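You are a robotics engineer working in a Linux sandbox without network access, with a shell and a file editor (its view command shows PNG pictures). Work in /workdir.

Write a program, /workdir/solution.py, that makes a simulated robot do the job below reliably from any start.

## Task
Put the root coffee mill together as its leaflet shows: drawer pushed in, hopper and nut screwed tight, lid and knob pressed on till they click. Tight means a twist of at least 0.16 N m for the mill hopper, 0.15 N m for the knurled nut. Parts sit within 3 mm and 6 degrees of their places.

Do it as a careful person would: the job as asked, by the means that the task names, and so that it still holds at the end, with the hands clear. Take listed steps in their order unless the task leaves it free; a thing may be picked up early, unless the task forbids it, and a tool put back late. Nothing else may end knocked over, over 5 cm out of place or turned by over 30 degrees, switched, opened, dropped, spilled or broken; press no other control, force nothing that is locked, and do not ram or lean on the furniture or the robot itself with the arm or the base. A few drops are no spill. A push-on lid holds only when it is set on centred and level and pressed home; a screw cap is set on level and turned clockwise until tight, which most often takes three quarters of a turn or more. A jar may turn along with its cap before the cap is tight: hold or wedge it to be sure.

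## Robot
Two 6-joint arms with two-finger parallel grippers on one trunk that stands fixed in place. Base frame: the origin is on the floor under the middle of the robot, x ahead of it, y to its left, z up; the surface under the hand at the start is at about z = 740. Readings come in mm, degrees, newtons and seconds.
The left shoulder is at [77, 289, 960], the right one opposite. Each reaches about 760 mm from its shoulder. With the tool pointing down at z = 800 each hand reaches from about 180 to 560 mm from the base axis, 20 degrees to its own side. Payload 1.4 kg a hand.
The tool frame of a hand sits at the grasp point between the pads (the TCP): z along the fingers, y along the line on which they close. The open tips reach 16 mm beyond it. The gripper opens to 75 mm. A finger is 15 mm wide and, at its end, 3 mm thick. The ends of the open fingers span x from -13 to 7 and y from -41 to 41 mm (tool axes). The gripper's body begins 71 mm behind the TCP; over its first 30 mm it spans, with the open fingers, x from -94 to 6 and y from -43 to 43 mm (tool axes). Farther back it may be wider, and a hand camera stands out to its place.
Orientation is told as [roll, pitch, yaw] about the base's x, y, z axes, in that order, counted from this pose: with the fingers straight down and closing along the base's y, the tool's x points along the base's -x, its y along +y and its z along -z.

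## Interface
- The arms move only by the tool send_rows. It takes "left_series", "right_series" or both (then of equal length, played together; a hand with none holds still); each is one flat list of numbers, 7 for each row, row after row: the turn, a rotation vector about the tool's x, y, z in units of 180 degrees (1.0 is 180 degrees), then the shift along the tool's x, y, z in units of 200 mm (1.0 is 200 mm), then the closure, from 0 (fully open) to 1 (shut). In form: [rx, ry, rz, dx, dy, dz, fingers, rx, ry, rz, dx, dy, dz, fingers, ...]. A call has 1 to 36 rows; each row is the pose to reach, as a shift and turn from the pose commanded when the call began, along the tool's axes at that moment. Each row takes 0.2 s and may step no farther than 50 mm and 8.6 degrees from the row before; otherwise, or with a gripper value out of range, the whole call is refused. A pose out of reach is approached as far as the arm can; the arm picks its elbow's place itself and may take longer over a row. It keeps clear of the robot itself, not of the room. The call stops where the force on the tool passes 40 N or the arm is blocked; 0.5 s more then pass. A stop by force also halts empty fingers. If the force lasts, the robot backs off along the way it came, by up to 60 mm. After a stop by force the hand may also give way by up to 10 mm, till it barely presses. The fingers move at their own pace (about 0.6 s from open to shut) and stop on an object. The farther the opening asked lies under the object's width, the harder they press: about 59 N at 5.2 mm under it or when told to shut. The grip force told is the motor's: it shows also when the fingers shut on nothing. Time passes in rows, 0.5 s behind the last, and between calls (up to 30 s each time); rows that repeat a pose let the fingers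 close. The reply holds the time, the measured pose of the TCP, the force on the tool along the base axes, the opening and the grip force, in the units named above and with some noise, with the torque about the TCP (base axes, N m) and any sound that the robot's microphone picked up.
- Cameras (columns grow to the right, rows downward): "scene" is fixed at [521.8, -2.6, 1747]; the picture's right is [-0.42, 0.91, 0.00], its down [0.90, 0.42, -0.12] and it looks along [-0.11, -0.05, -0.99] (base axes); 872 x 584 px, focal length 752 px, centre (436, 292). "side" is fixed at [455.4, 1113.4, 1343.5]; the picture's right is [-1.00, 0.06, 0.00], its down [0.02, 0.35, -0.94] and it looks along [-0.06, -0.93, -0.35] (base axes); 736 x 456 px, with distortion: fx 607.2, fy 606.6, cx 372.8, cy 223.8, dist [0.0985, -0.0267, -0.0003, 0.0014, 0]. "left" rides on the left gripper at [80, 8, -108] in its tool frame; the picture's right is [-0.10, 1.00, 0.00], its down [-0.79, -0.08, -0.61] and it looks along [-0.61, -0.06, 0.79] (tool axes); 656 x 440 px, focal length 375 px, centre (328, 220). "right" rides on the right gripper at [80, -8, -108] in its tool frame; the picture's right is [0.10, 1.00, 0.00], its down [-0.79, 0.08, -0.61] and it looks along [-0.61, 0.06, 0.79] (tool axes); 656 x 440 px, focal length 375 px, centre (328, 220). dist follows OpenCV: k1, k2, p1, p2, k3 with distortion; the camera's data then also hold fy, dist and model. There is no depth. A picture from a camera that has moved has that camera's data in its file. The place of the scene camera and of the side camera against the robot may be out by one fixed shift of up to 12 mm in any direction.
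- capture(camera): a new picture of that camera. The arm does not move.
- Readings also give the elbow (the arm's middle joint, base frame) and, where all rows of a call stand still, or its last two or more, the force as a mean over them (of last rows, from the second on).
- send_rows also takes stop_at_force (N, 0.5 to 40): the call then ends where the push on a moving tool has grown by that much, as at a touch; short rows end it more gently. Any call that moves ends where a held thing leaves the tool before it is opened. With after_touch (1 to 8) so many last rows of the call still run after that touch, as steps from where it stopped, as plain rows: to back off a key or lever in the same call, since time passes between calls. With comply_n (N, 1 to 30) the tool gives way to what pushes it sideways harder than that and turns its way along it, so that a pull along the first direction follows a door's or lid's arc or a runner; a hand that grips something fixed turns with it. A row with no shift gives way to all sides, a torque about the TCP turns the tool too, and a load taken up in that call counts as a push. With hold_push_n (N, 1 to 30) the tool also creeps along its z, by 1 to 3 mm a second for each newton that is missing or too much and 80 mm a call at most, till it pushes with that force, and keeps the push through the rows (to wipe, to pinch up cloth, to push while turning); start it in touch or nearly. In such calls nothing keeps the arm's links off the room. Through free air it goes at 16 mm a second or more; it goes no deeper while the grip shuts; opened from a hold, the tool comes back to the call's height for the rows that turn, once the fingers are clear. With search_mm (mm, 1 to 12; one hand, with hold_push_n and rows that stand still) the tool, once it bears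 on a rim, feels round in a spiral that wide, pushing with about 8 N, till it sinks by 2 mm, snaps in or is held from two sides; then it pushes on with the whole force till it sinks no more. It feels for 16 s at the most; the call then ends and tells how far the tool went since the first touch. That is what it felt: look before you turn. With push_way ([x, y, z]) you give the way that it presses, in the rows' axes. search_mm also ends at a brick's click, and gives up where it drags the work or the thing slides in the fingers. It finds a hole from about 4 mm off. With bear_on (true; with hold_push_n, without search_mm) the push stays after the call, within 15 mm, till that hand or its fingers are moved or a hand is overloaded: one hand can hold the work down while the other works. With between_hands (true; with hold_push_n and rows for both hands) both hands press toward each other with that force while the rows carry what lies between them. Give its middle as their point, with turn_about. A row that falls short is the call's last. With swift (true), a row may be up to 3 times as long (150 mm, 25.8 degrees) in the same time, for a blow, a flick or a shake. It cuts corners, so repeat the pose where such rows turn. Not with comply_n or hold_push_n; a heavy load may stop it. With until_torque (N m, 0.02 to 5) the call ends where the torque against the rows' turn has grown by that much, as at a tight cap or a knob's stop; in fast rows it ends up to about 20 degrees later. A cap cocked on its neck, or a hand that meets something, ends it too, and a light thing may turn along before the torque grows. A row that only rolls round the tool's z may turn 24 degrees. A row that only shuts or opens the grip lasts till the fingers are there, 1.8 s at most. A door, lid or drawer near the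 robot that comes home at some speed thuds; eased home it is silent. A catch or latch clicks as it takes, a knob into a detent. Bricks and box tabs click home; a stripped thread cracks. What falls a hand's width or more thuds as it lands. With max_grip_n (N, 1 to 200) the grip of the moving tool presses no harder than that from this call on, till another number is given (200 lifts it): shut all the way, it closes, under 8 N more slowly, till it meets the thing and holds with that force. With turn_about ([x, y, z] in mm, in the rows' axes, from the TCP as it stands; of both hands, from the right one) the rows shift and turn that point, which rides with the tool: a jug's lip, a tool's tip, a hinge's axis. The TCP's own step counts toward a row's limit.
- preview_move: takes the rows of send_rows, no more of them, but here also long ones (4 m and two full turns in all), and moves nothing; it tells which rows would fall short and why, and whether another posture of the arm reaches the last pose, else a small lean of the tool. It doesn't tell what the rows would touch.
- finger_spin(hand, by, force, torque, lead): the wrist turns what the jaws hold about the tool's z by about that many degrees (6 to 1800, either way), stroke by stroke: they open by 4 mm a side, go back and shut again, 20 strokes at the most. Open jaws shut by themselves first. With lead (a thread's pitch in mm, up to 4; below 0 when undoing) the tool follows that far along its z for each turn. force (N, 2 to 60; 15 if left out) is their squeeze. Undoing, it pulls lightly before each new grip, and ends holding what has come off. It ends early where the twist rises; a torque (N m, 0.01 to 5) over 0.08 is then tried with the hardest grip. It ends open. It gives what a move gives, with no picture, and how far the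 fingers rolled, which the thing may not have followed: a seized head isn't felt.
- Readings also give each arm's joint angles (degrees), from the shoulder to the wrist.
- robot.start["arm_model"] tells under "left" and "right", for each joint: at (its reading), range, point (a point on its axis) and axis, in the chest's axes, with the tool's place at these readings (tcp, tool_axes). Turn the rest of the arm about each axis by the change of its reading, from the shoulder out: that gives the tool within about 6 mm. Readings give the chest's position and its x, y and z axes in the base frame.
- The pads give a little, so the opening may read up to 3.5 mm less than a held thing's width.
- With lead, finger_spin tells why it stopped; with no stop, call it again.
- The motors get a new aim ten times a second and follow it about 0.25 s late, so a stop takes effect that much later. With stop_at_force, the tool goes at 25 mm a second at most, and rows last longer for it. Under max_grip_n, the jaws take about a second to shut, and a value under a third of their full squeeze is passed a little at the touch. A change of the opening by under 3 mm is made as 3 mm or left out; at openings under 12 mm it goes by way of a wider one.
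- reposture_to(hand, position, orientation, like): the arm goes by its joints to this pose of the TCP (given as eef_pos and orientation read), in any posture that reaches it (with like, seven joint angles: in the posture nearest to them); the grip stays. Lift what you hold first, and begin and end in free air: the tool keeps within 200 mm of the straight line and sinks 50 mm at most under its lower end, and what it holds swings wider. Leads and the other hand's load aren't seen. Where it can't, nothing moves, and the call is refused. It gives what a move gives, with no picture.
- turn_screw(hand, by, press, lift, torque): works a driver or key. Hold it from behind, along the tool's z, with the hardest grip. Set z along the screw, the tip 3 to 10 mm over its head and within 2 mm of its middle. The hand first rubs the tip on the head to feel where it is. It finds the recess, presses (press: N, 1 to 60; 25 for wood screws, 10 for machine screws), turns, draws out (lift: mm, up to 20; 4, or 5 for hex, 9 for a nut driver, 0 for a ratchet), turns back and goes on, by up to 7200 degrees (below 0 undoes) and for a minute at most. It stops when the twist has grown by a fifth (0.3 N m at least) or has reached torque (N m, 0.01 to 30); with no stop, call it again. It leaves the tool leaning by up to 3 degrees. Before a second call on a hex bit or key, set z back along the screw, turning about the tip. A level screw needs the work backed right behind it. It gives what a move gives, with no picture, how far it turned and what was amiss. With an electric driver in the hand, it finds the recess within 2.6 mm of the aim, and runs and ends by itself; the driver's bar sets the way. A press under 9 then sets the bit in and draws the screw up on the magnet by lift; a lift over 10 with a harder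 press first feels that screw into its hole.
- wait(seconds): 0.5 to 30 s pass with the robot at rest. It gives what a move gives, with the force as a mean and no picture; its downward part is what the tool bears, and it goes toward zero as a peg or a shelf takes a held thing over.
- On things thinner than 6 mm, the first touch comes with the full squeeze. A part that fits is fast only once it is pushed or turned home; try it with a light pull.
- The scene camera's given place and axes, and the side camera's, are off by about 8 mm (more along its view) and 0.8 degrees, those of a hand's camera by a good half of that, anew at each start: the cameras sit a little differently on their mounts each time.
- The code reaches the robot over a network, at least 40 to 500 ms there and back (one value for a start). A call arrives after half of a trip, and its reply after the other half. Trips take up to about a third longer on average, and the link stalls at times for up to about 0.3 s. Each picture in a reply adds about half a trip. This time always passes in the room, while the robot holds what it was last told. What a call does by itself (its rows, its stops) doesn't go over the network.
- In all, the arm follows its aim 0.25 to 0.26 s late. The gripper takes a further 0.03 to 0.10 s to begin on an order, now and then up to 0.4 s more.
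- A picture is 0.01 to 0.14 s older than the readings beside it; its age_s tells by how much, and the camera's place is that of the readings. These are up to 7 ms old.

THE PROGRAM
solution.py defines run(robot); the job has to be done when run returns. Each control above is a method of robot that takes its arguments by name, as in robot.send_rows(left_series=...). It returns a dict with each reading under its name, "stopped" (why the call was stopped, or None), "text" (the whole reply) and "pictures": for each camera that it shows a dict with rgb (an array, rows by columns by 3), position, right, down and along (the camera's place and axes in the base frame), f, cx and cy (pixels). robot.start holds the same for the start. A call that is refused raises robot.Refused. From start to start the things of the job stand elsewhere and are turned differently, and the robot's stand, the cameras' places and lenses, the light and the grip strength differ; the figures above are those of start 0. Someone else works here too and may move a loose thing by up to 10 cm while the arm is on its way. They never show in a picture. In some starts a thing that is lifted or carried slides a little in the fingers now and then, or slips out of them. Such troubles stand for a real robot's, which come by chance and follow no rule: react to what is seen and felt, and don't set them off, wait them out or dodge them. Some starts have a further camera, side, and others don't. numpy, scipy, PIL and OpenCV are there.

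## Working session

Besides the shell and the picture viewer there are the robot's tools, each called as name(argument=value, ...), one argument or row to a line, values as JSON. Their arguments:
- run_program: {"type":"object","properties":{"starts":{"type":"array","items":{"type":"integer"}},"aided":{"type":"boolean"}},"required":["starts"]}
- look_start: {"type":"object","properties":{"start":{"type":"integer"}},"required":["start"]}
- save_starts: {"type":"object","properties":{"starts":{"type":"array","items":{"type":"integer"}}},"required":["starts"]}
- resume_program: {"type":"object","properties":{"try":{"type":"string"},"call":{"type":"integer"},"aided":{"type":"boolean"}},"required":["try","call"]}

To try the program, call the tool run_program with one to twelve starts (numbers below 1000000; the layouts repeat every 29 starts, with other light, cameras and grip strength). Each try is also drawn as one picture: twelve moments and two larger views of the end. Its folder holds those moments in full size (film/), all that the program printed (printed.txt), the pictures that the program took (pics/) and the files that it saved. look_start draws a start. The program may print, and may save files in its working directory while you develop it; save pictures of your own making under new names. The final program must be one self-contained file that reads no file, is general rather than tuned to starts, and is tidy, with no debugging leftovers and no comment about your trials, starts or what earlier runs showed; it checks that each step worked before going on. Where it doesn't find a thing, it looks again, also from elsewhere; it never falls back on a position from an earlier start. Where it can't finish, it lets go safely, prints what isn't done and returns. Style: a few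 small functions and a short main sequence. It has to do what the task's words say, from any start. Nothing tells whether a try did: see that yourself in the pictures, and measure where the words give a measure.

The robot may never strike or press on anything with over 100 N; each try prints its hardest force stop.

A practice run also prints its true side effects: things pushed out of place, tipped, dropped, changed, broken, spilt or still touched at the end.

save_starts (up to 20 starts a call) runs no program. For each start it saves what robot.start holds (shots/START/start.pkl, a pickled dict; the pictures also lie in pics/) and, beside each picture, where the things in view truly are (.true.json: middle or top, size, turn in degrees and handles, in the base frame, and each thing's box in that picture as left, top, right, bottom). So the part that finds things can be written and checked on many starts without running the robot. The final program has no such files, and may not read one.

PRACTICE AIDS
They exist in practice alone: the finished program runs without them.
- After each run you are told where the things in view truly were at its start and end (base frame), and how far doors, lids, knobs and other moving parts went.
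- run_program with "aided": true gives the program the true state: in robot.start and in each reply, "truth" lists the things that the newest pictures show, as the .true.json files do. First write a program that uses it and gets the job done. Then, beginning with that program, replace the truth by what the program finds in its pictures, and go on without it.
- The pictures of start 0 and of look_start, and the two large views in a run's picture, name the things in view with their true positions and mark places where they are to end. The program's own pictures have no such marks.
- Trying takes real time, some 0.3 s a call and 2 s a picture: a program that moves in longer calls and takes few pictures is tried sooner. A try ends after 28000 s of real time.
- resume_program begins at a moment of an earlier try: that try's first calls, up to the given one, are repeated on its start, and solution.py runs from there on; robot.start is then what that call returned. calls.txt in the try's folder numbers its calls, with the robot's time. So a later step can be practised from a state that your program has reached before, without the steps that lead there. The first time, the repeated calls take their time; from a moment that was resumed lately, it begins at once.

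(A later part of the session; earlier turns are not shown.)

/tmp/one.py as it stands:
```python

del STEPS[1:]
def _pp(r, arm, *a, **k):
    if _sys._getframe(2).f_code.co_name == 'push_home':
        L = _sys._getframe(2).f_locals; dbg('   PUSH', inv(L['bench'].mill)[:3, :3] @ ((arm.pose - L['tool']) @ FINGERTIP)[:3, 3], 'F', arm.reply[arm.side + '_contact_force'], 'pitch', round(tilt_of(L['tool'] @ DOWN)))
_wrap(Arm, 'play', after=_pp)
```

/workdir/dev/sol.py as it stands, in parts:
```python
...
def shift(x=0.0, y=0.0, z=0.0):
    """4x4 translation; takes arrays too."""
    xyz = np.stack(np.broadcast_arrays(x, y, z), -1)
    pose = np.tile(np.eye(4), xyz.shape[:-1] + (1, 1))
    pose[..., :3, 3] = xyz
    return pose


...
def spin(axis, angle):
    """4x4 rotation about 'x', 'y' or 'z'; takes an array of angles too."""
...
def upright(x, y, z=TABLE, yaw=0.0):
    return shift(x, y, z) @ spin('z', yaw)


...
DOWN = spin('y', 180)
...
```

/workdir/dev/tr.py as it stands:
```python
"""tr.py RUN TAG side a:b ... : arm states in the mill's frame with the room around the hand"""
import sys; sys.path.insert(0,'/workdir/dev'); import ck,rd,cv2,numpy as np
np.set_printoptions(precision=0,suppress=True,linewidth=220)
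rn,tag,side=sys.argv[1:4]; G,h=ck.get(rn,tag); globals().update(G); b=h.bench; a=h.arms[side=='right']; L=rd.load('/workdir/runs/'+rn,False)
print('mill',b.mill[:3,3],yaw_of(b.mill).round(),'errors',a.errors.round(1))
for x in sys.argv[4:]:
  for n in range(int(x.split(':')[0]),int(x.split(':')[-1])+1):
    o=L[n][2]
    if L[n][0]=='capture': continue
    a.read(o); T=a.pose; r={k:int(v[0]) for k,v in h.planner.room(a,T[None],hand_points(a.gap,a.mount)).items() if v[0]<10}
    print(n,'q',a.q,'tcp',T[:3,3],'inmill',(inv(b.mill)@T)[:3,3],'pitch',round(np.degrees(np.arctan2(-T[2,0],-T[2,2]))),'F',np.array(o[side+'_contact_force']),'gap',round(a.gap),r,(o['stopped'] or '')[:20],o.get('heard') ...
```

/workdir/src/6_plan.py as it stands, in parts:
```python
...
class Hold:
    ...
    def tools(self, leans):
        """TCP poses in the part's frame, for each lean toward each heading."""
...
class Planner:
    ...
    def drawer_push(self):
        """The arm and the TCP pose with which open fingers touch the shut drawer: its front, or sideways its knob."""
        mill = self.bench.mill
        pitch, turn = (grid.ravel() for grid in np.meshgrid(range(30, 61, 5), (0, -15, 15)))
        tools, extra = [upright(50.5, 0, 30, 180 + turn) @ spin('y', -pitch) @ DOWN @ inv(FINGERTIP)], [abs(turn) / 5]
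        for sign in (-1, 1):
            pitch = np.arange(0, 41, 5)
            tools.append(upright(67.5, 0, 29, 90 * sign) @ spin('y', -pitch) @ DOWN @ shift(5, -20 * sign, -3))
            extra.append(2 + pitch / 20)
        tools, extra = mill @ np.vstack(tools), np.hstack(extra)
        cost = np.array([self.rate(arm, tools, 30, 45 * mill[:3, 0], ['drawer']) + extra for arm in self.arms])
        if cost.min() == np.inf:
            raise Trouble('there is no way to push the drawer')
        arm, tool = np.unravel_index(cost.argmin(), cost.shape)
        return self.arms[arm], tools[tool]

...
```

run_program(
  starts=[41,56,63,64,76,7,18,47,34,35,37,43],
)

```text
start 41: the program ran to its end; ended at 426 s after 120 calls; force stops 1, the hardest at 43 N; side effects: none; picture: runs/046_start41/film.png
truly, at the start (base frame, mm): mill drawer middle [389.0, -23.0, 758.0], turned 102.0 degrees; burr spindle middle [552.0, -108.0, 794.0], turned -74.0 degrees; ring burr middle [545.0, 163.0, 748.0], turned 53.0 degrees; spacer ring middle [647.0, -139.0, 744.0], turned 38.0 degrees; mill crank middle [440.0, -155.0, 753.0], turned 89.0 degrees; mill hopper middle [356.0, 147.0, 765.0], turned -138.0 degrees; hopper lid middle [325.0, -158.0, 749.0], turned 52.0 degrees; knurled nut middle [418.0, 242.0, 748.0], turned -169.0 degrees; crank knob middle [260.0, 21.0, 754.0], turned 130.0 degrees; spindle block middle [552.0, -108.0, 748.0], turned -74.0 degrees; root coffee carton middle [347.0, 390.0, 750.0], turned 7.0 degrees; leaf drying tray middle [362.0, -420.0, 751.0], turned -90.0 degrees; roof peg middle [497.0, -391.0, 760.0], turned -90.0 degrees; wrapped soap middle [492.0, 395.0, 749.0], turned -5.0 degrees; peg block middle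 [497.0, -415.0, 751.0], turned -90.0 degrees; roof peg middle [497.0, -439.0, 760.0], turned -90.0 degrees
truly, at the end (base frame, mm): mill drawer middle [506.0, 20.0, 770.0], turned -88.0 degrees; burr spindle middle [552.0, -108.0, 794.0], turned -74.0 degrees; ring burr middle [545.0, 163.0, 748.0], turned 53.0 degrees; spacer ring middle [647.0, -139.0, 744.0], turned 38.0 degrees; mill crank middle [440.0, -155.0, 753.0], turned 89.0 degrees; mill hopper middle [356.0, 147.0, 765.0], turned -138.0 degrees; hopper lid middle [325.0, -158.0, 749.0], turned 52.0 degrees; knurled nut middle [418.0, 242.0, 748.0], turned -169.0 degrees; crank knob middle [260.0, 21.0, 754.0], turned 130.0 degrees; yellow mailer right front ear middle [322.0, 571.0, 741.0], turned to -0.0 degrees (shut 90.0, open 0.0); flower drying tray middle [362.0, -570.0, 751.0], turned -90.0 degrees; yellow mailer front wall middle [321.0, 690.0, 741.0], turned to 0.0 degrees (shut 90.0, open 0.0); root coffee carton middle [347.0, 390.0, 750.0], turned 7.0 degrees; leaf drying tray middle [362.0, -420.0, 751.0], turned -90.0 degrees; yellow mailer right wall top middle [405.0, 527.0, 741.0], turned to 0.0 degrees (shut 90.0, open 0.0); yellow mailer right outer wall middle [405.0, 561.0, 741.0], turned to -0.0 degrees (shut 90.0, open 0.0)
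truly, parts that move: yellow mailer right front ear turns from 90 (shut) to 0 (open) degrees: -0 at the start, -0 to -0 on the way, -0 at the end; yellow mailer front wall turns from 90 (shut) to 0 (open) degrees: 0 at the start, 0 to 0 on the way, 0 at the end; yellow mailer right wall top turns from 90 (shut) to 0 (open) degrees: 0 at the start, 0 to 0 on the way, 0 at the end; yellow mailer right outer wall turns from 90 (shut) to 0 (open) degrees: -0 at the start, -0 to -0 on the way, -0 at the end
Trouble with the drawer: the left hand is held up
Trouble with the drawer: the left arm did not arrive: stopped in row 6 (left hand): the force on the tool passed its limit at 43 N (the readings are from after the stop); the commanded pose is now the measured one
The mill is put together.

start 56: the program ran to its end; ended at 242 s after 80 calls; force stops 0; side effects: none; picture: runs/046_start56/film.png
truly, at the start (base frame, mm): mill drawer middle [294.0, -131.0, 758.0], turned 161.0 degrees; burr spindle middle [440.0, -324.0, 794.0], turned -101.0 degrees; ring burr middle [203.0, -221.0, 748.0], turned -22.0 degrees; spacer ring middle [604.0, -110.0, 744.0], turned 137.0 degrees; mill crank middle [327.0, 0.0, 753.0], turned 161.0 degrees; mill hopper middle [569.0, 13.0, 765.0], turned -4.0 degrees; hopper lid middle [507.0, -260.0, 749.0], turned 113.0 degrees; knurled nut middle [427.0, -33.0, 748.0], turned -14.0 degrees; crank knob middle [460.0, 198.0, 754.0], turned -2.0 degrees; spindle block middle [440.0, -324.0, 748.0], turned -101.0 degrees; roof peg middle [146.0, -416.0, 760.0], turned -135.0 degrees; peg block middle [129.0, -433.0, 751.0], turned -135.0 degrees; roof peg middle [112.0, -450.0, 760.0], turned -135.0 degrees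; vent cowl middle [171.0, -511.0, 755.0], turned -135.0 degrees; leaf drying tray middle [30.0, -341.0, 751.0], turned -135.0 degrees; coffee mill leaflet middle [666.0, -325.0, 873.0], turned -133.0 degrees
truly, at the end (base frame, mm): mill drawer middle [445.0, -133.0, 770.0], turned -135.0 degrees; burr spindle middle [440.0, -324.0, 794.0], turned -101.0 degrees; ring burr middle [203.0, -221.0, 748.0], turned -22.0 degrees; spacer ring middle [604.0, -110.0, 744.0], turned 137.0 degrees; mill crank middle [347.0, -237.0, 753.0], turned 165.0 degrees; mill hopper middle [569.0, 13.0, 765.0], turned -4.0 degrees; hopper lid middle [507.0, -260.0, 749.0], turned 113.0 degrees; knurled nut middle [427.0, -33.0, 748.0], turned -14.0 degrees; crank knob middle [460.0, 198.0, 754.0], turned -2.0 degrees; roof peg middle [112.0, -450.0, 760.0], turned -135.0 degrees; vent cowl middle [171.0, -511.0, 755.0], turned -135.0 degrees; roof peg middle [146.0, -416.0, 760.0], turned -135.0 degrees; root drying tray middle [47.0, -542.0, 751.0], turned -135.0 degrees; peg block middle [129.0, -433.0, 751.0], turned -135.0 degrees; leaf drying tray middle [30.0, -341.0, 751.0], turned -135.0 degrees; flower drying tray middle [-76.0, -447.0, 751.0], turned -135.0 degrees
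The mill is put together.

start 63: the program ran to its end; ended at 296 s after 88 calls; force stops 0; side effects: none; picture: runs/046_start63/film.png
truly, at the start (base frame, mm): mill drawer middle [527.0, 46.0, 758.0], turned 173.0 degrees; burr spindle middle [398.0, -218.0, 794.0], turned -137.0 degrees; ring burr middle [291.0, -146.0, 748.0], turned 138.0 degrees; spacer ring middle [447.0, -375.0, 744.0], turned -132.0 degrees; mill crank middle [417.0, -294.0, 753.0], turned 63.0 degrees; mill hopper middle [661.0, -66.0, 765.0], turned 131.0 degrees; hopper lid middle [430.0, -78.0, 749.0], turned 52.0 degrees; knurled nut middle [618.0, -115.0, 748.0], turned -143.0 degrees; crank knob middle [321.0, -235.0, 754.0], turned 76.0 degrees; spindle block middle [398.0, -218.0, 748.0], turned -137.0 degrees; roof peg middle [216.0, -416.0, 760.0], turned -135.0 degrees; peg block middle [199.0, -433.0, 751.0], turned -135.0 degrees; roof peg middle [182.0, -450.0, 760.0], turned -135.0 degrees; leaf drying tray middle [100.0, -341.0, 751.0], turned -135.0 degrees; vent cowl middle [242.0, -511.0, 755.0], turned -135.0 degrees; coffee mill leaflet middle [694.0, -260.0, 873.0], turned -138.0 degrees
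truly, at the end (base frame, mm): mill drawer middle [515.0, -132.0, 770.0], turned -135.0 degrees; burr spindle middle [398.0, -218.0, 794.0], turned -137.0 degrees; ring burr middle [291.0, -146.0, 748.0], turned 138.0 degrees; spacer ring middle [447.0, -375.0, 744.0], turned -132.0 degrees; mill crank middle [417.0, -294.0, 753.0], turned 63.0 degrees; mill hopper middle [661.0, -66.0, 765.0], turned 131.0 degrees; hopper lid middle [368.0, -138.0, 749.0], turned 52.0 degrees; knurled nut middle [618.0, -115.0, 748.0], turned -143.0 degrees; crank knob middle [321.0, -235.0, 754.0], turned 76.0 degrees; roof peg middle [182.0, -450.0, 760.0], turned -135.0 degrees; root drying tray middle [118.0, -542.0, 751.0], turned -135.0 degrees; roof peg middle [216.0, -416.0, 760.0], turned -135.0 degrees; vent cowl middle [242.0, -511.0, 755.0], turned -135.0 degrees; peg block middle [199.0, -433.0, 751.0], turned -135.0 degrees; flower drying tray middle [-6.0, -447.0, 751.0], turned -135.0 degrees; leaf drying tray middle [100.0, -341.0, 751.0], turned -135.0 degrees
truly, parts that move: yellow mailer right inner wall turns from 90 (shut) to 0 (open) degrees: 0 at the start, 0 to 0 on the way, 0 at the end
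The mill is put together.

start 64: the program ran to its end; ended at 238 s after 73 calls; force stops 0; side effects: none; picture: runs/046_start64/film.png
truly, at the start (base frame, mm): mill drawer middle [681.0, -57.0, 758.0], turned 60.0 degrees; burr spindle middle [438.0, -216.0, 794.0], turned -113.0 degrees; ring burr middle [376.0, -274.0, 748.0], turned 104.0 degrees; spacer ring middle [398.0, -96.0, 744.0], turned 28.0 degrees; mill crank middle [322.0, -118.0, 753.0], turned -92.0 degrees; mill hopper middle [624.0, -173.0, 765.0], turned 139.0 degrees; hopper lid middle [480.0, 31.0, 749.0], turned 112.0 degrees; knurled nut middle [324.0, -10.0, 748.0], turned 157.0 degrees; crank knob middle [581.0, 18.0, 754.0], turned -86.0 degrees; spindle block middle [438.0, -216.0, 748.0], turned -113.0 degrees; roof peg middle [181.0, -380.0, 760.0], turned -135.0 degrees; peg block middle [164.0, -397.0, 751.0], turned -135.0 degrees; roof peg middle [147.0, -414.0, 760.0], turned -135.0 degrees; vent cowl middle [206.0, -475.0, 755.0], turned -135.0 degrees; leaf drying tray middle [65.0, -305.0, 751.0], turned -135.0 degrees; root drying tray middle [83.0, -507.0, 751.0], turned -135.0 degrees
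truly, at the end (base frame, mm): mill drawer middle [480.0, -97.0, 770.0], turned -135.0 degrees; burr spindle middle [438.0, -216.0, 794.0], turned -113.0 degrees; ring burr middle [376.0, -274.0, 748.0], turned 104.0 degrees; spacer ring middle [398.0, -96.0, 744.0], turned 28.0 degrees; mill crank middle [322.0, -118.0, 753.0], turned -92.0 degrees; mill hopper middle [624.0, -173.0, 765.0], turned 139.0 degrees; hopper lid middle [480.0, 31.0, 749.0], turned 112.0 degrees; knurled nut middle [324.0, -10.0, 748.0], turned 157.0 degrees; crank knob middle [581.0, 18.0, 754.0], turned -86.0 degrees; roof peg middle [147.0, -414.0, 760.0], turned -135.0 degrees; root drying tray middle [83.0, -507.0, 751.0], turned -135.0 degrees; vent cowl middle [206.0, -475.0, 755.0], turned -135.0 degrees; roof peg middle [181.0, -380.0, 760.0], turned -135.0 degrees; peg block middle [164.0, -397.0, 751.0], turned -135.0 degrees; leaf drying tray middle [65.0, -305.0, 751.0], turned -135.0 degrees; drying safe leaflet middle [156.0, -863.0, 873.0], turned -135.0 degrees
truly, parts that move: yellow mailer right inner wall turns from 90 (shut) to 0 (open) degrees: 0 at the start, 0 to 0 on the way, 0 at the end; yellow mailer right wall top turns from 90 (shut) to 0 (open) degrees: 0 at the start, 0 to 0 on the way, 0 at the end; yellow mailer right lid wing turns from 90 (shut) to 0 (open) degrees: 0 at the start, 0 to 0 on the way, 0 at the end; yellow mailer right back ear turns from 90 (shut) to 0 (open) degrees: 0 at the start, 0 to 0 on the way, 0 at the end
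The mill is put together.

start 76: the program ran to its end; ended at 409 s after 114 calls; force stops 0; side effects: none; picture: runs/046_start76/film.png
truly, at the start (base frame, mm): mill drawer middle [631.0, 57.0, 758.0], turned 45.0 degrees; burr spindle middle [423.0, -307.0, 794.0], turned -146.0 degrees; ring burr middle [448.0, -41.0, 748.0], turned -3.0 degrees; spacer ring middle [225.0, -143.0, 744.0], turned 5.0 degrees; mill crank middle [382.0, -110.0, 753.0], turned 156.0 degrees; mill hopper middle [754.0, -90.0, 765.0], turned -67.0 degrees; hopper lid middle [558.0, -255.0, 749.0], turned -131.0 degrees; knurled nut middle [548.0, 44.0, 748.0], turned 167.0 degrees; crank knob middle [408.0, 64.0, 754.0], turned 79.0 degrees; spindle block middle [423.0, -307.0, 748.0], turned -146.0 degrees; roof peg middle [216.0, -416.0, 760.0], turned -135.0 degrees; peg block middle [199.0, -433.0, 751.0], turned -135.0 degrees; roof peg middle [182.0, -450.0, 760.0], turned -135.0 degrees; leaf drying tray middle [100.0, -341.0, 751.0], turned -135.0 degrees; vent cowl middle [242.0, -511.0, 755.0], turned -135.0 degrees
truly, at the end (base frame, mm): mill drawer middle [515.0, -133.0, 770.0], turned -135.0 degrees; burr spindle middle [423.0, -307.0, 794.0], turned -146.0 degrees; ring burr middle [492.0, -282.0, 748.0], turned -34.0 degrees; spacer ring middle [225.0, -143.0, 744.0], turned 5.0 degrees; mill crank middle [382.0, -110.0, 753.0], turned 156.0 degrees; mill hopper middle [754.0, -90.0, 765.0], turned -67.0 degrees; hopper lid middle [558.0, -255.0, 749.0], turned -131.0 degrees; knurled nut middle [548.0, 44.0, 748.0], turned 167.0 degrees; crank knob middle [408.0, 64.0, 754.0], turned 79.0 degrees; roof peg middle [182.0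, -450.0, 760.0], turned -135.0 degrees; root drying tray middle [118.0, -542.0, 751.0], turned -135.0 degrees; vent cowl middle [242.0, -511.0, 755.0], turned -135.0 degrees; roof peg middle [216.0, -416.0, 760.0], turned -135.0 degrees; peg block middle [199.0, -433.0, 751.0], turned -135.0 degrees; flower drying tray middle [-6.0, -447.0, 751.0], turned -135.0 degrees; leaf drying tray middle [100.0, -341.0, 751.0], turned -135.0 degrees
truly, parts that move: yellow mailer right inner wall turns from 90 (shut) to 0 (open) degrees: 0 at the start, 0 to 0 on the way, 0 at the end; yellow mailer right wall top turns from 90 (shut) to 0 (open) degrees: 0 at the start, 0 to 0 on the way, 0 at the end
The mill is put together.

start 7: the program ran to its end; ended at 205 s after 61 calls; force stops 0; side effects: none; picture: runs/046_start7/film.png
truly, at the start (base frame, mm): mill drawer middle [427.0, -162.0, 758.0], turned -10.0 degrees; burr spindle middle [474.0, -268.0, 794.0], turned -166.0 degrees; ring burr middle [543.0, 6.0, 748.0], turned -86.0 degrees; spacer ring middle [672.0, -116.0, 744.0], turned -37.0 degrees; mill crank middle [518.0, 131.0, 753.0], turned -25.0 degrees; mill hopper middle [654.0, 17.0, 765.0], turned -94.0 degrees; hopper lid middle [363.0, -300.0, 749.0], turned -169.0 degrees; knurled nut middle [284.0, -32.0, 748.0], turned -166.0 degrees; crank knob middle [439.0, 67.0, 754.0], turned 171.0 degrees; roof peg middle [252.0, -380.0, 760.0], turned -135.0 degrees; spindle block middle [474.0, -268.0, 748.0], turned -166.0 degrees; peg block middle [235.0, -397.0, 751.0], turned -135.0 degrees; roof peg middle [218.0, -414.0, 760.0], turned -135.0 degrees; leaf drying tray middle [136.0, -305.0, 751.0], turned -135.0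 degrees; vent cowl middle [277.0, -475.0, 755.0], turned -135.0 degrees; coffee mill leaflet middle [676.0, -308.0, 873.0], turned -138.0 degrees
truly, at the end (base frame, mm): mill drawer middle [551.0, -97.0, 770.0], turned -135.0 degrees; burr spindle middle [474.0, -268.0, 794.0], turned -166.0 degrees; ring burr middle [543.0, 6.0, 748.0], turned -86.0 degrees; spacer ring middle [672.0, -116.0, 744.0], turned -37.0 degrees; mill crank middle [518.0, 131.0, 753.0], turned -25.0 degrees; mill hopper middle [654.0, 17.0, 765.0], turned -94.0 degrees; hopper lid middle [363.0, -300.0, 749.0], turned -169.0 degrees; knurled nut middle [284.0, -32.0, 748.0], turned -166.0 degrees; crank knob middle [439.0, 67.0, 754.0], turned 171.0 degrees; root drying tray middle [153.0, -507.0, 751.0], turned -135.0 degrees; roof peg middle [218.0, -414.0, 760.0], turned -135.0 degrees; vent cowl middle [277.0, -475.0, 755.0], turned -135.0 degrees; peg block middle [235.0, -397.0, 751.0], turned -135.0 degrees; roof peg middle [252.0, -380.0, 760.0], turned -135.0 degrees; leaf drying tray middle [136.0, -305.0, 751.0], turned -135.0 degrees; drying safe leaflet middle [227.0, -863.0, 873.0], turned -135.0 degrees
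The mill is put together.

start 18: the program ran to its end; ended at 380 s after 105 calls; force stops 0; side effects: none; picture: runs/046_start18/film.png
truly, at the start (base frame, mm): mill drawer middle [631.0, 57.0, 758.0], turned 45.0 degrees; burr spindle middle [423.0, -307.0, 794.0], turned -146.0 degrees; ring burr middle [448.0, -41.0, 748.0], turned -3.0 degrees; spacer ring middle [225.0, -143.0, 744.0], turned 5.0 degrees; mill crank middle [382.0, -110.0, 753.0], turned 156.0 degrees; mill hopper middle [754.0, -90.0, 765.0], turned -67.0 degrees; hopper lid middle [558.0, -255.0, 749.0], turned -131.0 degrees; knurled nut middle [548.0, 44.0, 748.0], turned 167.0 degrees; crank knob middle [408.0, 64.0, 754.0], turned 79.0 degrees; spindle block middle [423.0, -307.0, 748.0], turned -146.0 degrees; roof peg middle [216.0, -416.0, 760.0], turned -135.0 degrees; peg block middle [199.0, -433.0, 751.0], turned -135.0 degrees; roof peg middle [182.0, -450.0, 760.0], turned -135.0 degrees; leaf drying tray middle [100.0, -341.0, 751.0], turned -135.0 degrees; vent cowl middle [242.0, -511.0, 755.0], turned -135.0 degrees; root drying tray middle [118.0, -542.0, 751.0], turned -135.0 degrees
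truly, at the end (base frame, mm): mill drawer middle [515.0, -133.0, 770.0], turned -135.0 degrees; burr spindle middle [423.0, -307.0, 794.0], turned -146.0 degrees; ring burr middle [420.0, -186.0, 748.0], turned -4.0 degrees; spacer ring middle [225.0, -143.0, 744.0], turned 5.0 degrees; mill crank middle [382.0, -110.0, 753.0], turned 156.0 degrees; mill hopper middle [754.0, -90.0, 765.0], turned -67.0 degrees; hopper lid middle [558.0, -255.0, 749.0], turned -131.0 degrees; knurled nut middle [548.0, 44.0, 748.0], turned 167.0 degrees; crank knob middle [408.0, 64.0, 754.0], turned 79.0 degrees; roof peg middle [182.0, -450.0, 760.0], turned -135.0 degrees; root drying tray middle [118.0, -542.0, 751.0], turned -135.0 degrees; vent cowl middle [242.0, -511.0, 755.0], turned -135.0 degrees; roof peg middle [216.0, -416.0, 760.0], turned -135.0 degrees; peg block middle [199.0, -433.0, 751.0], turned -135.0 degrees; leaf drying tray middle [100.0, -341.0, 751.0], turned -135.0 degrees; drying safe leaflet middle [191.0, -899.0, 873.0], turned -135.0 degrees
truly, parts that move: yellow mailer right inner wall turns from 90 (shut) to 0 (open) degrees: 0 at the start, 0 to 0 on the way, 0 at the end; yellow mailer right wall top turns from 90 (shut) to 0 (open) degrees: 0 at the start, 0 to 0 on the way, 0 at the end
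The mill is put together.

start 47: the program ran to its end; ended at 372 s after 101 calls; force stops 0; side effects: none; picture: runs/046_start47/film.png
truly, at the start (base frame, mm): mill drawer middle [631.0, 57.0, 758.0], turned 45.0 degrees; burr spindle middle [423.0, -307.0, 794.0], turned -146.0 degrees; ring burr middle [448.0, -41.0, 748.0], turned -3.0 degrees; spacer ring middle [225.0, -143.0, 744.0], turned 5.0 degrees; mill crank middle [382.0, -110.0, 753.0], turned 156.0 degrees; mill hopper middle [754.0, -90.0, 765.0], turned -67.0 degrees; hopper lid middle [558.0, -255.0, 749.0], turned -131.0 degrees; knurled nut middle [548.0, 44.0, 748.0], turned 167.0 degrees; crank knob middle [408.0, 64.0, 754.0], turned 79.0 degrees; spindle block middle [423.0, -307.0, 748.0], turned -146.0 degrees; roof peg middle [216.0, -416.0, 760.0], turned -135.0 degrees; peg block middle [199.0, -433.0, 751.0], turned -135.0 degrees; roof peg middle [182.0, -450.0, 760.0], turned -135.0 degrees; leaf drying tray middle [100.0, -341.0, 751.0], turned -135.0 degrees; vent cowl middle [242.0, -511.0, 755.0], turned -135.0 degrees
truly, at the end (base frame, mm): mill drawer middle [515.0, -133.0, 770.0], turned -135.0 degrees; burr spindle middle [423.0, -307.0, 794.0], turned -146.0 degrees; ring burr middle [423.0, -233.0, 748.0], turned -20.0 degrees; spacer ring middle [225.0, -143.0, 744.0], turned 5.0 degrees; mill crank middle [382.0, -110.0, 753.0], turned 156.0 degrees; mill hopper middle [754.0, -90.0, 765.0], turned -67.0 degrees; hopper lid middle [558.0, -255.0, 749.0], turned -131.0 degrees; knurled nut middle [548.0, 44.0, 748.0], turned 167.0 degrees; crank knob middle [408.0, 64.0, 754.0], turned 79.0 degrees; roof peg middle [182.0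, -450.0, 760.0], turned -135.0 degrees; root drying tray middle [118.0, -542.0, 751.0], turned -135.0 degrees; vent cowl middle [242.0, -511.0, 755.0], turned -135.0 degrees; roof peg middle [216.0, -416.0, 760.0], turned -135.0 degrees; peg block middle [199.0, -433.0, 751.0], turned -135.0 degrees; flower drying tray middle [-6.0, -447.0, 751.0], turned -135.0 degrees; leaf drying tray middle [100.0, -341.0, 751.0], turned -135.0 degrees
truly, parts that move: yellow mailer right inner wall turns from 90 (shut) to 0 (open) degrees: 0 at the start, 0 to 0 on the way, 0 at the end; yellow mailer right wall top turns from 90 (shut) to 0 (open) degrees: 0 at the start, 0 to 0 on the way, 0 at the end; yellow mailer right outer wall turns from 90 (shut) to 0 (open) degrees: -0 at the start, -0 to -0 on the way, -0 at the end
The mill is put together.

start 34: the program ran to its end; ended at 259 s after 76 calls; force stops 0; side effects: none; picture: runs/046_start34/film.png
truly, at the start (base frame, mm): mill drawer middle [527.0, 46.0, 758.0], turned 173.0 degrees; burr spindle middle [398.0, -218.0, 794.0], turned -137.0 degrees; ring burr middle [291.0, -146.0, 748.0], turned 138.0 degrees; spacer ring middle [447.0, -375.0, 744.0], turned -132.0 degrees; mill crank middle [417.0, -294.0, 753.0], turned 63.0 degrees; mill hopper middle [661.0, -66.0, 765.0], turned 131.0 degrees; hopper lid middle [430.0, -78.0, 749.0], turned 52.0 degrees; knurled nut middle [618.0, -115.0, 748.0], turned -143.0 degrees; crank knob middle [321.0, -235.0, 754.0], turned 76.0 degrees; roof peg middle [216.0, -416.0, 760.0], turned -135.0 degrees; spindle block middle [398.0, -218.0, 748.0], turned -137.0 degrees; peg block middle [199.0, -433.0, 751.0], turned -135.0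 degrees; roof peg middle [182.0, -450.0, 760.0], turned -135.0 degrees; leaf drying tray middle [100.0, -341.0, 751.0], turned -135.0 degrees; vent cowl middle [242.0, -511.0, 755.0], turned -135.0 degrees; root drying tray middle [118.0, -542.0, 751.0], turned -135.0 degrees
truly, at the end (base frame, mm): mill drawer middle [515.0, -133.0, 770.0], turned -135.0 degrees; burr spindle middle [398.0, -218.0, 794.0], turned -137.0 degrees; ring burr middle [291.0, -146.0, 748.0], turned 138.0 degrees; spacer ring middle [447.0, -375.0, 744.0], turned -132.0 degrees; mill crank middle [417.0, -294.0, 753.0], turned 63.0 degrees; mill hopper middle [661.0, -66.0, 765.0], turned 131.0 degrees; hopper lid middle [369.0, -138.0, 749.0], turned 51.0 degrees; knurled nut middle [618.0, -115.0, 748.0], turned -143.0 degrees; crank knob middle [321.0, -235.0, 754.0], turned 76.0 degrees; roof peg middle [182.0, -450.0, 760.0], turned -135.0 degrees; root drying tray middle [118.0, -542.0, 751.0], turned -135.0 degrees; roof peg middle [216.0, -416.0, 760.0], turned -135.0 degrees; vent cowl middle [242.0, -511.0, 755.0], turned -135.0 degrees; peg block middle [199.0, -433.0, 751.0], turned -135.0 degrees; leaf drying tray middle [100.0, -341.0, 751.0], turned -135.0 degrees; drying safe leaflet middle [191.0, -899.0, 873.0], turned -135.0 degrees
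truly, parts that move: yellow mailer right inner wall turns from 90 (shut) to 0 (open) degrees: 0 at the start, 0 to 0 on the way, 0 at the end
The mill is put together.

start 35: the program ran to its end; ended at 277 s after 77 calls; force stops 0; side effects: none; picture: runs/046_start35/film.png
truly, at the start (base frame, mm): mill drawer middle [681.0, -57.0, 758.0], turned 60.0 degrees; burr spindle middle [438.0, -216.0, 794.0], turned -113.0 degrees; ring burr middle [376.0, -274.0, 748.0], turned 104.0 degrees; spacer ring middle [398.0, -96.0, 744.0], turned 28.0 degrees; mill crank middle [322.0, -118.0, 753.0], turned -92.0 degrees; mill hopper middle [624.0, -173.0, 765.0], turned 139.0 degrees; hopper lid middle [480.0, 31.0, 749.0], turned 112.0 degrees; knurled nut middle [324.0, -10.0, 748.0], turned 157.0 degrees; crank knob middle [581.0, 18.0, 754.0], turned -86.0 degrees; spindle block middle [438.0, -216.0, 748.0], turned -113.0 degrees; roof peg middle [181.0, -380.0, 760.0], turned -135.0 degrees; peg block middle [164.0, -397.0, 751.0], turned -135.0 degrees; leaf drying tray middle [65.0, -305.0, 751.0], turned -135.0 degrees; roof peg middle [147.0, -414.0, 760.0], turned -135.0 degrees; vent cowl middle [206.0, -475.0, 755.0], turned -135.0 degrees; root coffee carton middle [627.0, 278.0, 750.0], turned -38.0 degrees
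truly, at the end (base frame, mm): mill drawer middle [479.0, -98.0, 770.0], turned -135.0 degrees; burr spindle middle [438.0, -216.0, 794.0], turned -113.0 degrees; ring burr middle [376.0, -274.0, 748.0], turned 104.0 degrees; spacer ring middle [398.0, -96.0, 744.0], turned 28.0 degrees; mill crank middle [322.0, -118.0, 753.0], turned -92.0 degrees; mill hopper middle [624.0, -173.0, 765.0], turned 139.0 degrees; hopper lid middle [480.0, 31.0, 749.0], turned 112.0 degrees; knurled nut middle [324.0, -10.0, 748.0], turned 157.0 degrees; crank knob middle [581.0, 18.0, 754.0], turned -86.0 degrees; roof peg middle [147.0, -414.0, 760.0], turned -135.0 degrees; root drying tray middle [83.0, -507.0, 751.0], turned -135.0 degrees; vent cowl middle [206.0, -475.0, 755.0], turned -135.0 degrees; roof peg middle [181.0, -380.0, 760.0], turned -135.0 degrees; peg block middle [164.0, -397.0, 751.0], turned -135.0 degrees; leaf drying tray middle [65.0, -305.0, 751.0], turned -135.0 degrees; drying safe leaflet middle [156.0, -863.0, 873.0], turned -135.0 degrees
The mill is put together.

start 37: the program ran to its end; ended at 438 s after 129 calls; force stops 0; side effects: none; picture: runs/046_start37/film.png
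truly, at the start (base frame, mm): mill drawer middle [511.0, 97.0, 758.0], turned 46.0 degrees; burr spindle middle [423.0, -150.0, 794.0], turned -164.0 degrees; ring burr middle [485.0, -316.0, 748.0], turned 98.0 degrees; spacer ring middle [387.0, -255.0, 744.0], turned 42.0 degrees; mill crank middle [443.0, 32.0, 753.0], turned -54.0 degrees; mill hopper middle [672.0, -91.0, 765.0], turned 130.0 degrees; hopper lid middle [357.0, -8.0, 749.0], turned -66.0 degrees; knurled nut middle [649.0, 47.0, 748.0], turned 9.0 degrees; crank knob middle [608.0, 160.0, 754.0], turned 120.0 degrees; vent cowl middle [242.0, -440.0, 755.0], turned -135.0 degrees; roof peg middle [182.0, -379.0, 760.0], turned -135.0 degrees; roof peg middle [216.0, -345.0, 760.0], turned -135.0 degrees; peg block middle [199.0, -362.0, 751.0], turned -135.0 degrees; root drying tray middle [118.0, -472.0, 751.0], turned -135.0 degrees; leaf drying tray middle [100.0, -270.0, 751.0], turned -135.0 degrees; spindle block middle [423.0, -150.0, 748.0], turned -164.0 degrees
truly, at the end (base frame, mm): mill drawer middle [516.0, -62.0, 770.0], turned -135.0 degrees; burr spindle middle [423.0, -150.0, 794.0], turned -164.0 degrees; ring burr middle [485.0, -316.0, 748.0], turned 98.0 degrees; spacer ring middle [387.0, -255.0, 744.0], turned 42.0 degrees; mill crank middle [397.0, -331.0, 753.0], turned -150.0 degrees; mill hopper middle [672.0, -91.0, 765.0], turned 130.0 degrees; hopper lid middle [357.0, -8.0, 749.0], turned -66.0 degrees; knurled nut middle [649.0, 47.0, 748.0], turned 9.0 degrees; crank knob middle [608.0, 160.0, 754.0], turned 120.0 degrees; root drying tray middle [118.0, -472.0, 751.0], turned -135.0 degrees; roof peg middle [182.0, -379.0, 760.0], turned -135.0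 degrees; vent cowl middle [242.0, -440.0, 755.0], turned -135.0 degrees; roof peg middle [216.0, -345.0, 760.0], turned -135.0 degrees; peg block middle [199.0, -362.0, 751.0], turned -135.0 degrees; drying safe leaflet middle [191.0, -828.0, 873.0], turned -135.0 degrees; leaf drying tray middle [100.0, -270.0, 751.0], turned -135.0 degrees
truly, parts that move: yellow mailer right inner wall turns from 90 (shut) to 0 (open) degrees: 0 at the start, 0 to 0 on the way, 0 at the end
The mill is put together.

start 43: the program ran to its end; ended at 251 s after 74 calls; force stops 0; side effects: none; picture: runs/046_start43/film.png
truly, at the start (base frame, mm): mill drawer middle [657.0, -184.0, 758.0], turned -70.0 degrees; burr spindle middle [434.0, -202.0, 794.0], turned -148.0 degrees; ring burr middle [357.0, -158.0, 748.0], turned -44.0 degrees; spacer ring middle [431.0, 42.0, 744.0], turned -163.0 degrees; mill crank middle [500.0, 152.0, 753.0], turned 85.0 degrees; mill hopper middle [553.0, -294.0, 765.0], turned 114.0 degrees; hopper lid middle [253.0, -122.0, 749.0], turned -58.0 degrees; knurled nut middle [659.0, -52.0, 748.0], turned 168.0 degrees; crank knob middle [419.0, -117.0, 754.0], turned 77.0 degrees; spindle block middle [434.0, -202.0, 748.0], turned -148.0 degrees; roof peg middle [252.0, -380.0, 760.0], turned -135.0 degrees; leaf drying tray middle [136.0, -305.0, 751.0], turned -135.0 degrees; peg block middle [235.0, -397.0, 751.0], turned -135.0 degrees; roof peg middle [218.0, -414.0, 760.0], turned -135.0 degrees; vent cowl middle [277.0, -475.0, 755.0], turned -135.0 degrees; flower drying tray middle [30.0, -412.0, 751.0], turned -135.0 degrees
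truly, at the end (base frame, mm): mill drawer middle [551.0, -97.0, 770.0], turned -135.0 degrees; burr spindle middle [434.0, -202.0, 794.0], turned -148.0 degrees; ring burr middle [357.0, -158.0, 748.0], turned -44.0 degrees; spacer ring middle [431.0, 42.0, 744.0], turned -163.0 degrees; mill crank middle [500.0, 152.0, 753.0], turned 85.0 degrees; mill hopper middle [553.0, -294.0, 765.0], turned 114.0 degrees; hopper lid middle [253.0, -122.0, 749.0], turned -58.0 degrees; knurled nut middle [659.0, -52.0, 748.0], turned 168.0 degrees; crank knob middle [419.0, -117.0, 754.0], turned 77.0 degrees; root drying tray middle [153.0, -507.0, 751.0], turned -135.0 degrees; roof peg middle [218.0, -414.0, 760.0], turned -135.0 degrees; flower drying tray middle [30.0, -412.0, 751.0], turned -135.0 degrees; vent cowl middle [277.0, -475.0, 755.0], turned -135.0 degrees; roof peg middle [252.0, -380.0, 760.0], turned -135.0 degrees; peg block middle [235.0, -397.0, 751.0], turned -135.0 degrees; leaf drying tray middle [136.0, -305.0, 751.0], turned -135.0 degrees
The mill is put together.
```

```bash
cd /workdir; export OMP_NUM_THREADS=1; for r in runs/046*; do echo "== ${r#runs/046_} $(grep PUSH $r/dbg.txt | awk 'NR%2==1' | sed 's/.*PUSH//; s/F \[.*\] pitch/p/' | tr '\n' ' ')"; done; sed -n '/leave drawer/,$p' runs/046_start41/dbg.txt | cut -c1-160 | head -50; python3 dev/tr.py 046_start41 1 left 80:100
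```

```text
== start18  [-3.7 -4.4 10.1] p 5  [-2.7  0.1  2.1] p 5 
== start34  [-2.   1.4 -1.6] p 0 
== start35  [-3.4 -1.4  2. ] p 0 
== start37  [ 1.8 -0.8 -2.7] p 45 
== start41  [-12.2   5.6  14.4] p 5  [ 3.   1.4 -0.5] p 40 
== start43  [ 0.5 -0.1 -2.2] p 45 
== start47  [ 0.4 -3.3 10.8] p 5  [-2.9 -1.5  3.3] p 5 
== start56  [12.1 -3.4  7. ] p 0  [-2.2 -2.7  4.1] p 0 
== start63  [-3.2 -0.6  6.1] p 5 
== start64  [-0.8 -2.   7.7] p 0 
== start7  [1.9 0.6 2.2] p 40 
== start76  [-3.7 -1.9  4.7] p 5 
[66] t=227 leave drawer
[69]   follow r 6 miss [1.  0.2 4.6] 
[71]   follow r 113 miss [-0.1  0.3 -0.1] 
[74]   follow l 116 miss [ 0.9 -0.   2.6] 
[75]   fit mill s=0.40 n=389 d=[-2.2 -3.4  1.   0.3  0.1  0.2]
[76]   follow l 1 miss [ 0.4 -0.7  1.4] 
[77]   follow l 16 miss [ 1.9 -5.4 12.9] contact
[78]    PUSH [-12.2   5.6  14.4] F [-8.3, -0.6, 3.0] pitch 5
[79]    PUSH [-9.1  6.3 14.4] F [-3.9, 2.4, 2.5] pitch 5
[80]   follow l 13 miss [17.9  8.1 10.3] 
[81]   fit mill s=0.42 n=559 d=[-1.5 -1.2 -1.7 -0.1  0.4 -0.6]
[82]   follow l 4 miss [ 9.8  2.  11.9] 
[83]   follow l 1 miss [ 9.3  2.2 11.3] 
[83] TROUBLE the left hand is held up
[83] t=289 recover
[85]   follow l 4 miss [-26.6  -8.4 -25. ] 
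[85] t=295 survey
[87]   follow l 115 miss [ 0.1 -0.6  0.9] 
[88]    DOUBTFUL set()
[90]   follow l 108 miss [ 0.4  1.9 -2.1] 
[91]   fit mill s=0.64 n=1008 d=[ 4.2  3.2 -0.8  0.1 -0.2  0.2]
[91]   fit drawer s=0.25 n=331 d=[-6.1  1.7 -1.2  0.1  0.1 -1.4]
[91]    SEEN drawer None
[93]   follow l 50 miss [-0.4  0.5 19.8] 
[94]   fit mill s=0.53 n=500 d=[ 1.1 -0.5  1.3 -0.3 -0.5  0.1]
[95]   follow l 3 miss [-2.  -3.1 17.9] 
[96] EVENT {'stopped': 'stopped in row 6 (left hand): the force on the tool passed its limit at 43 N (the readings are from after the '}
[96] TROUBLE the left arm did not arrive: stopped in row 6 (left hand): the force on the tool passed its limit at 43 N (the readings are from after the stop); t
[96] t=333 recover
[99]   follow l 5 miss [-0.2 -2.2 -7.2] 
[99] t=342 survey
[101]   follow l 117 miss [-2.1  0.3  4.2] 
[102]    DOUBTFUL set()
[104]   follow l 109 miss [ 0.1 -2.4  3.1] 
[105]   fit mill s=0.59 n=985 d=[-2.4 -1.   0.5  0.2  0.2 -0.3]
[105]   fit drawer s=0.31 n=322 d=[ 0.3 -1.2  0.2 -0.2 -0.1 -0.6]
[105]    SEEN drawer [50.9  0.3 11.2] [-0.  0.] yaw -0.3
[107]   follow l 109 miss [-1.1 -0.1  1.7] 
[110]   follow r 122 miss [2.6 1.7 2. ] 
[111]   fit mill s=0.51 n=353 d=[ 3.  -3.4  1.7 -0.3 -0.4 -0.5]
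[112]   follow r 0 miss [ 0.5 -0.7  0.3] 
[113]   follow r 10 miss [-5.9  4.  -1.2] contact
[114]    PUSH [ 3.   1.4 -0.5] F [-7.7, 2.3, 0.1] pitch 40
[115]    PUSH [ 5.   0.9 -1.2] F [-2.9, -0.1, 1.0] pitch 40
[116]   follow r 6 miss [-2.3 -1.3 -2.2] 
[117]   follow r 45 miss [-0.6 -0.3  0.4] 
[117] t=414 check drawer
[118]   fit mill s=0.48 n=944 d=[-2.   2.3 -2.3 -0.1  0.2  0.3]
[118]   fit drawer s=0.49 n=194 d=[-0.2 -0.4  1.   0.   0.1  1.4]
[118]    SEEN drawer [20.8  0.2 11.4] [ 0. -0.] yaw 0.9
mill [531.   6. 740.] 180.0 errors [  1.   0.   0.  -2.   0.  -2.  -9. -15.   0.]
80 q [-40.  53.  71.  50.  -3.  52.] tcp [429.   5. 783.] inmill [101.   1.  43.] pitch 7 F [0. 1. 2.] gap 30 {}   
82 q [-40.  55.  68.  54.  -3.  53.] tcp [428.   6. 784.] inmill [102.   0.  44.] pitch 6 F [2. 0. 4.] gap 30 {}   
83 q [-40.  55.  68.  54.  -3.  53.] tcp [428.   6. 783.] inmill [103.  -0.  43.] pitch 6 F [0. 0. 8.] gap 30 {}   
84 q [-40.  55.  68.  55.  -4.  53.] tcp [423.   7. 782.] inmill [107.  -0.  42.] pitch 6 F [-2.  3.  6.] gap 45 {}   
85 q [-40.  56.  66.  63.  -7.  52.] tcp [397.  17. 787.] inmill [133. -11.  47.] pitch 3 F [-0.  1. -0.] gap 44 {}   
86 q [73. -8. 93. 81.  0.  2.] tcp [ 120.  522. 1059.] inmill [ 410. -515.  319.] pitch 16 F [1. 3. 4.] gap 44 {}   
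87 q [ 75. -10.  95.  80.   0.  -0.] tcp [ 112.  520. 1059.] inmill [ 418. -513.  319.] pitch 17 F [-1. -2. -2.] gap 44 {}   
89 q [-34.  34.  78.  55.  -1.   4.] tcp [414.  47. 897.] inmill [117. -41. 157.] pitch 15 F [ 7. -5.  0.] gap 44 {}   
90 q [-34.  34.  78.  55.  -1.   4.] tcp [415.  49. 897.] inmill [115. -42. 157.] pitch 15 F [ 1.  0. -1.] gap 44 {}   
92 q [-34.  34.  78.  55.  -1.   4.] tcp [416.  49. 897.] inmill [115. -43. 157.] pitch 15 F [-1.  1. -2.] gap 30 {}   
93 q [-42.  38. 103.   8.  26. -31.] tcp [441.   9. 793.] inmill [89. -3. 53.] pitch 40 F [-8.  5.  9.] gap 30 {}   
95 q [-42.  39. 103.   8.  26. -31.] tcp [442.   7. 792.] inmill [88. -1. 52.] pitch 40 F [-14.   6.  18.] gap 30 {}   
96 q [-42.  39. 102.  10.  26. -31.] tcp [443.   7. 794.] inmill [88. -1. 54.] pitch 40 F [ 1. -1.  3.] gap 30 {} stopped in row 6 (le  
97 q [-42.  39. 102.  10.  27. -31.] tcp [443.  10. 795.] inmill [88. -4. 55.] pitch 40 F [ 0. -1.  4.] gap 44 {}   
98 q [-42.  39. 102.  10.  27. -31.] tcp [443.  10. 795.] inmill [88. -4. 55.] pitch 41 F [ 0. -1.  3.] gap 44 {}   
99 q [-42.  36. 101.  14.  26. -31.] tcp [441.   8. 818.] inmill [89. -2. 78.] pitch 40 F [ 0. -2. -1.] gap 44 {}   
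100 q [ 75. -12.  96.  80.  -0.  -0.] tcp [ 112.  516. 1061.] inmill [ 419. -509.  321.] pitch 18 F [-1.  3.  4.] gap 44 {}   
```

```bash
cd /workdir; cat > /tmp/ed.py <<'E'
import sys; sys.path.insert(0,'/tmp'); from e import sub
P='/workdir/src/6_plan.py'
sub(P,'''            tools.append(upright(67.5, 0, 29, 90 * sign) @ spin('y', -pitch) @ DOWN @ shift(5, -20 * sign, -3))
''','''            hand = spin('z', 90 * sign) @ spin('y', -pitch) @ DOWN @ shift(5, -20.5 * sign, -1)
            tools.append(shift(67.5, 0, 29) @ spin('y', 13) @ hand)
''')
E
python3 /tmp/ed.py; dev/build.sh dev/log.py /tmp/one.py
```

```text
(no output)
```

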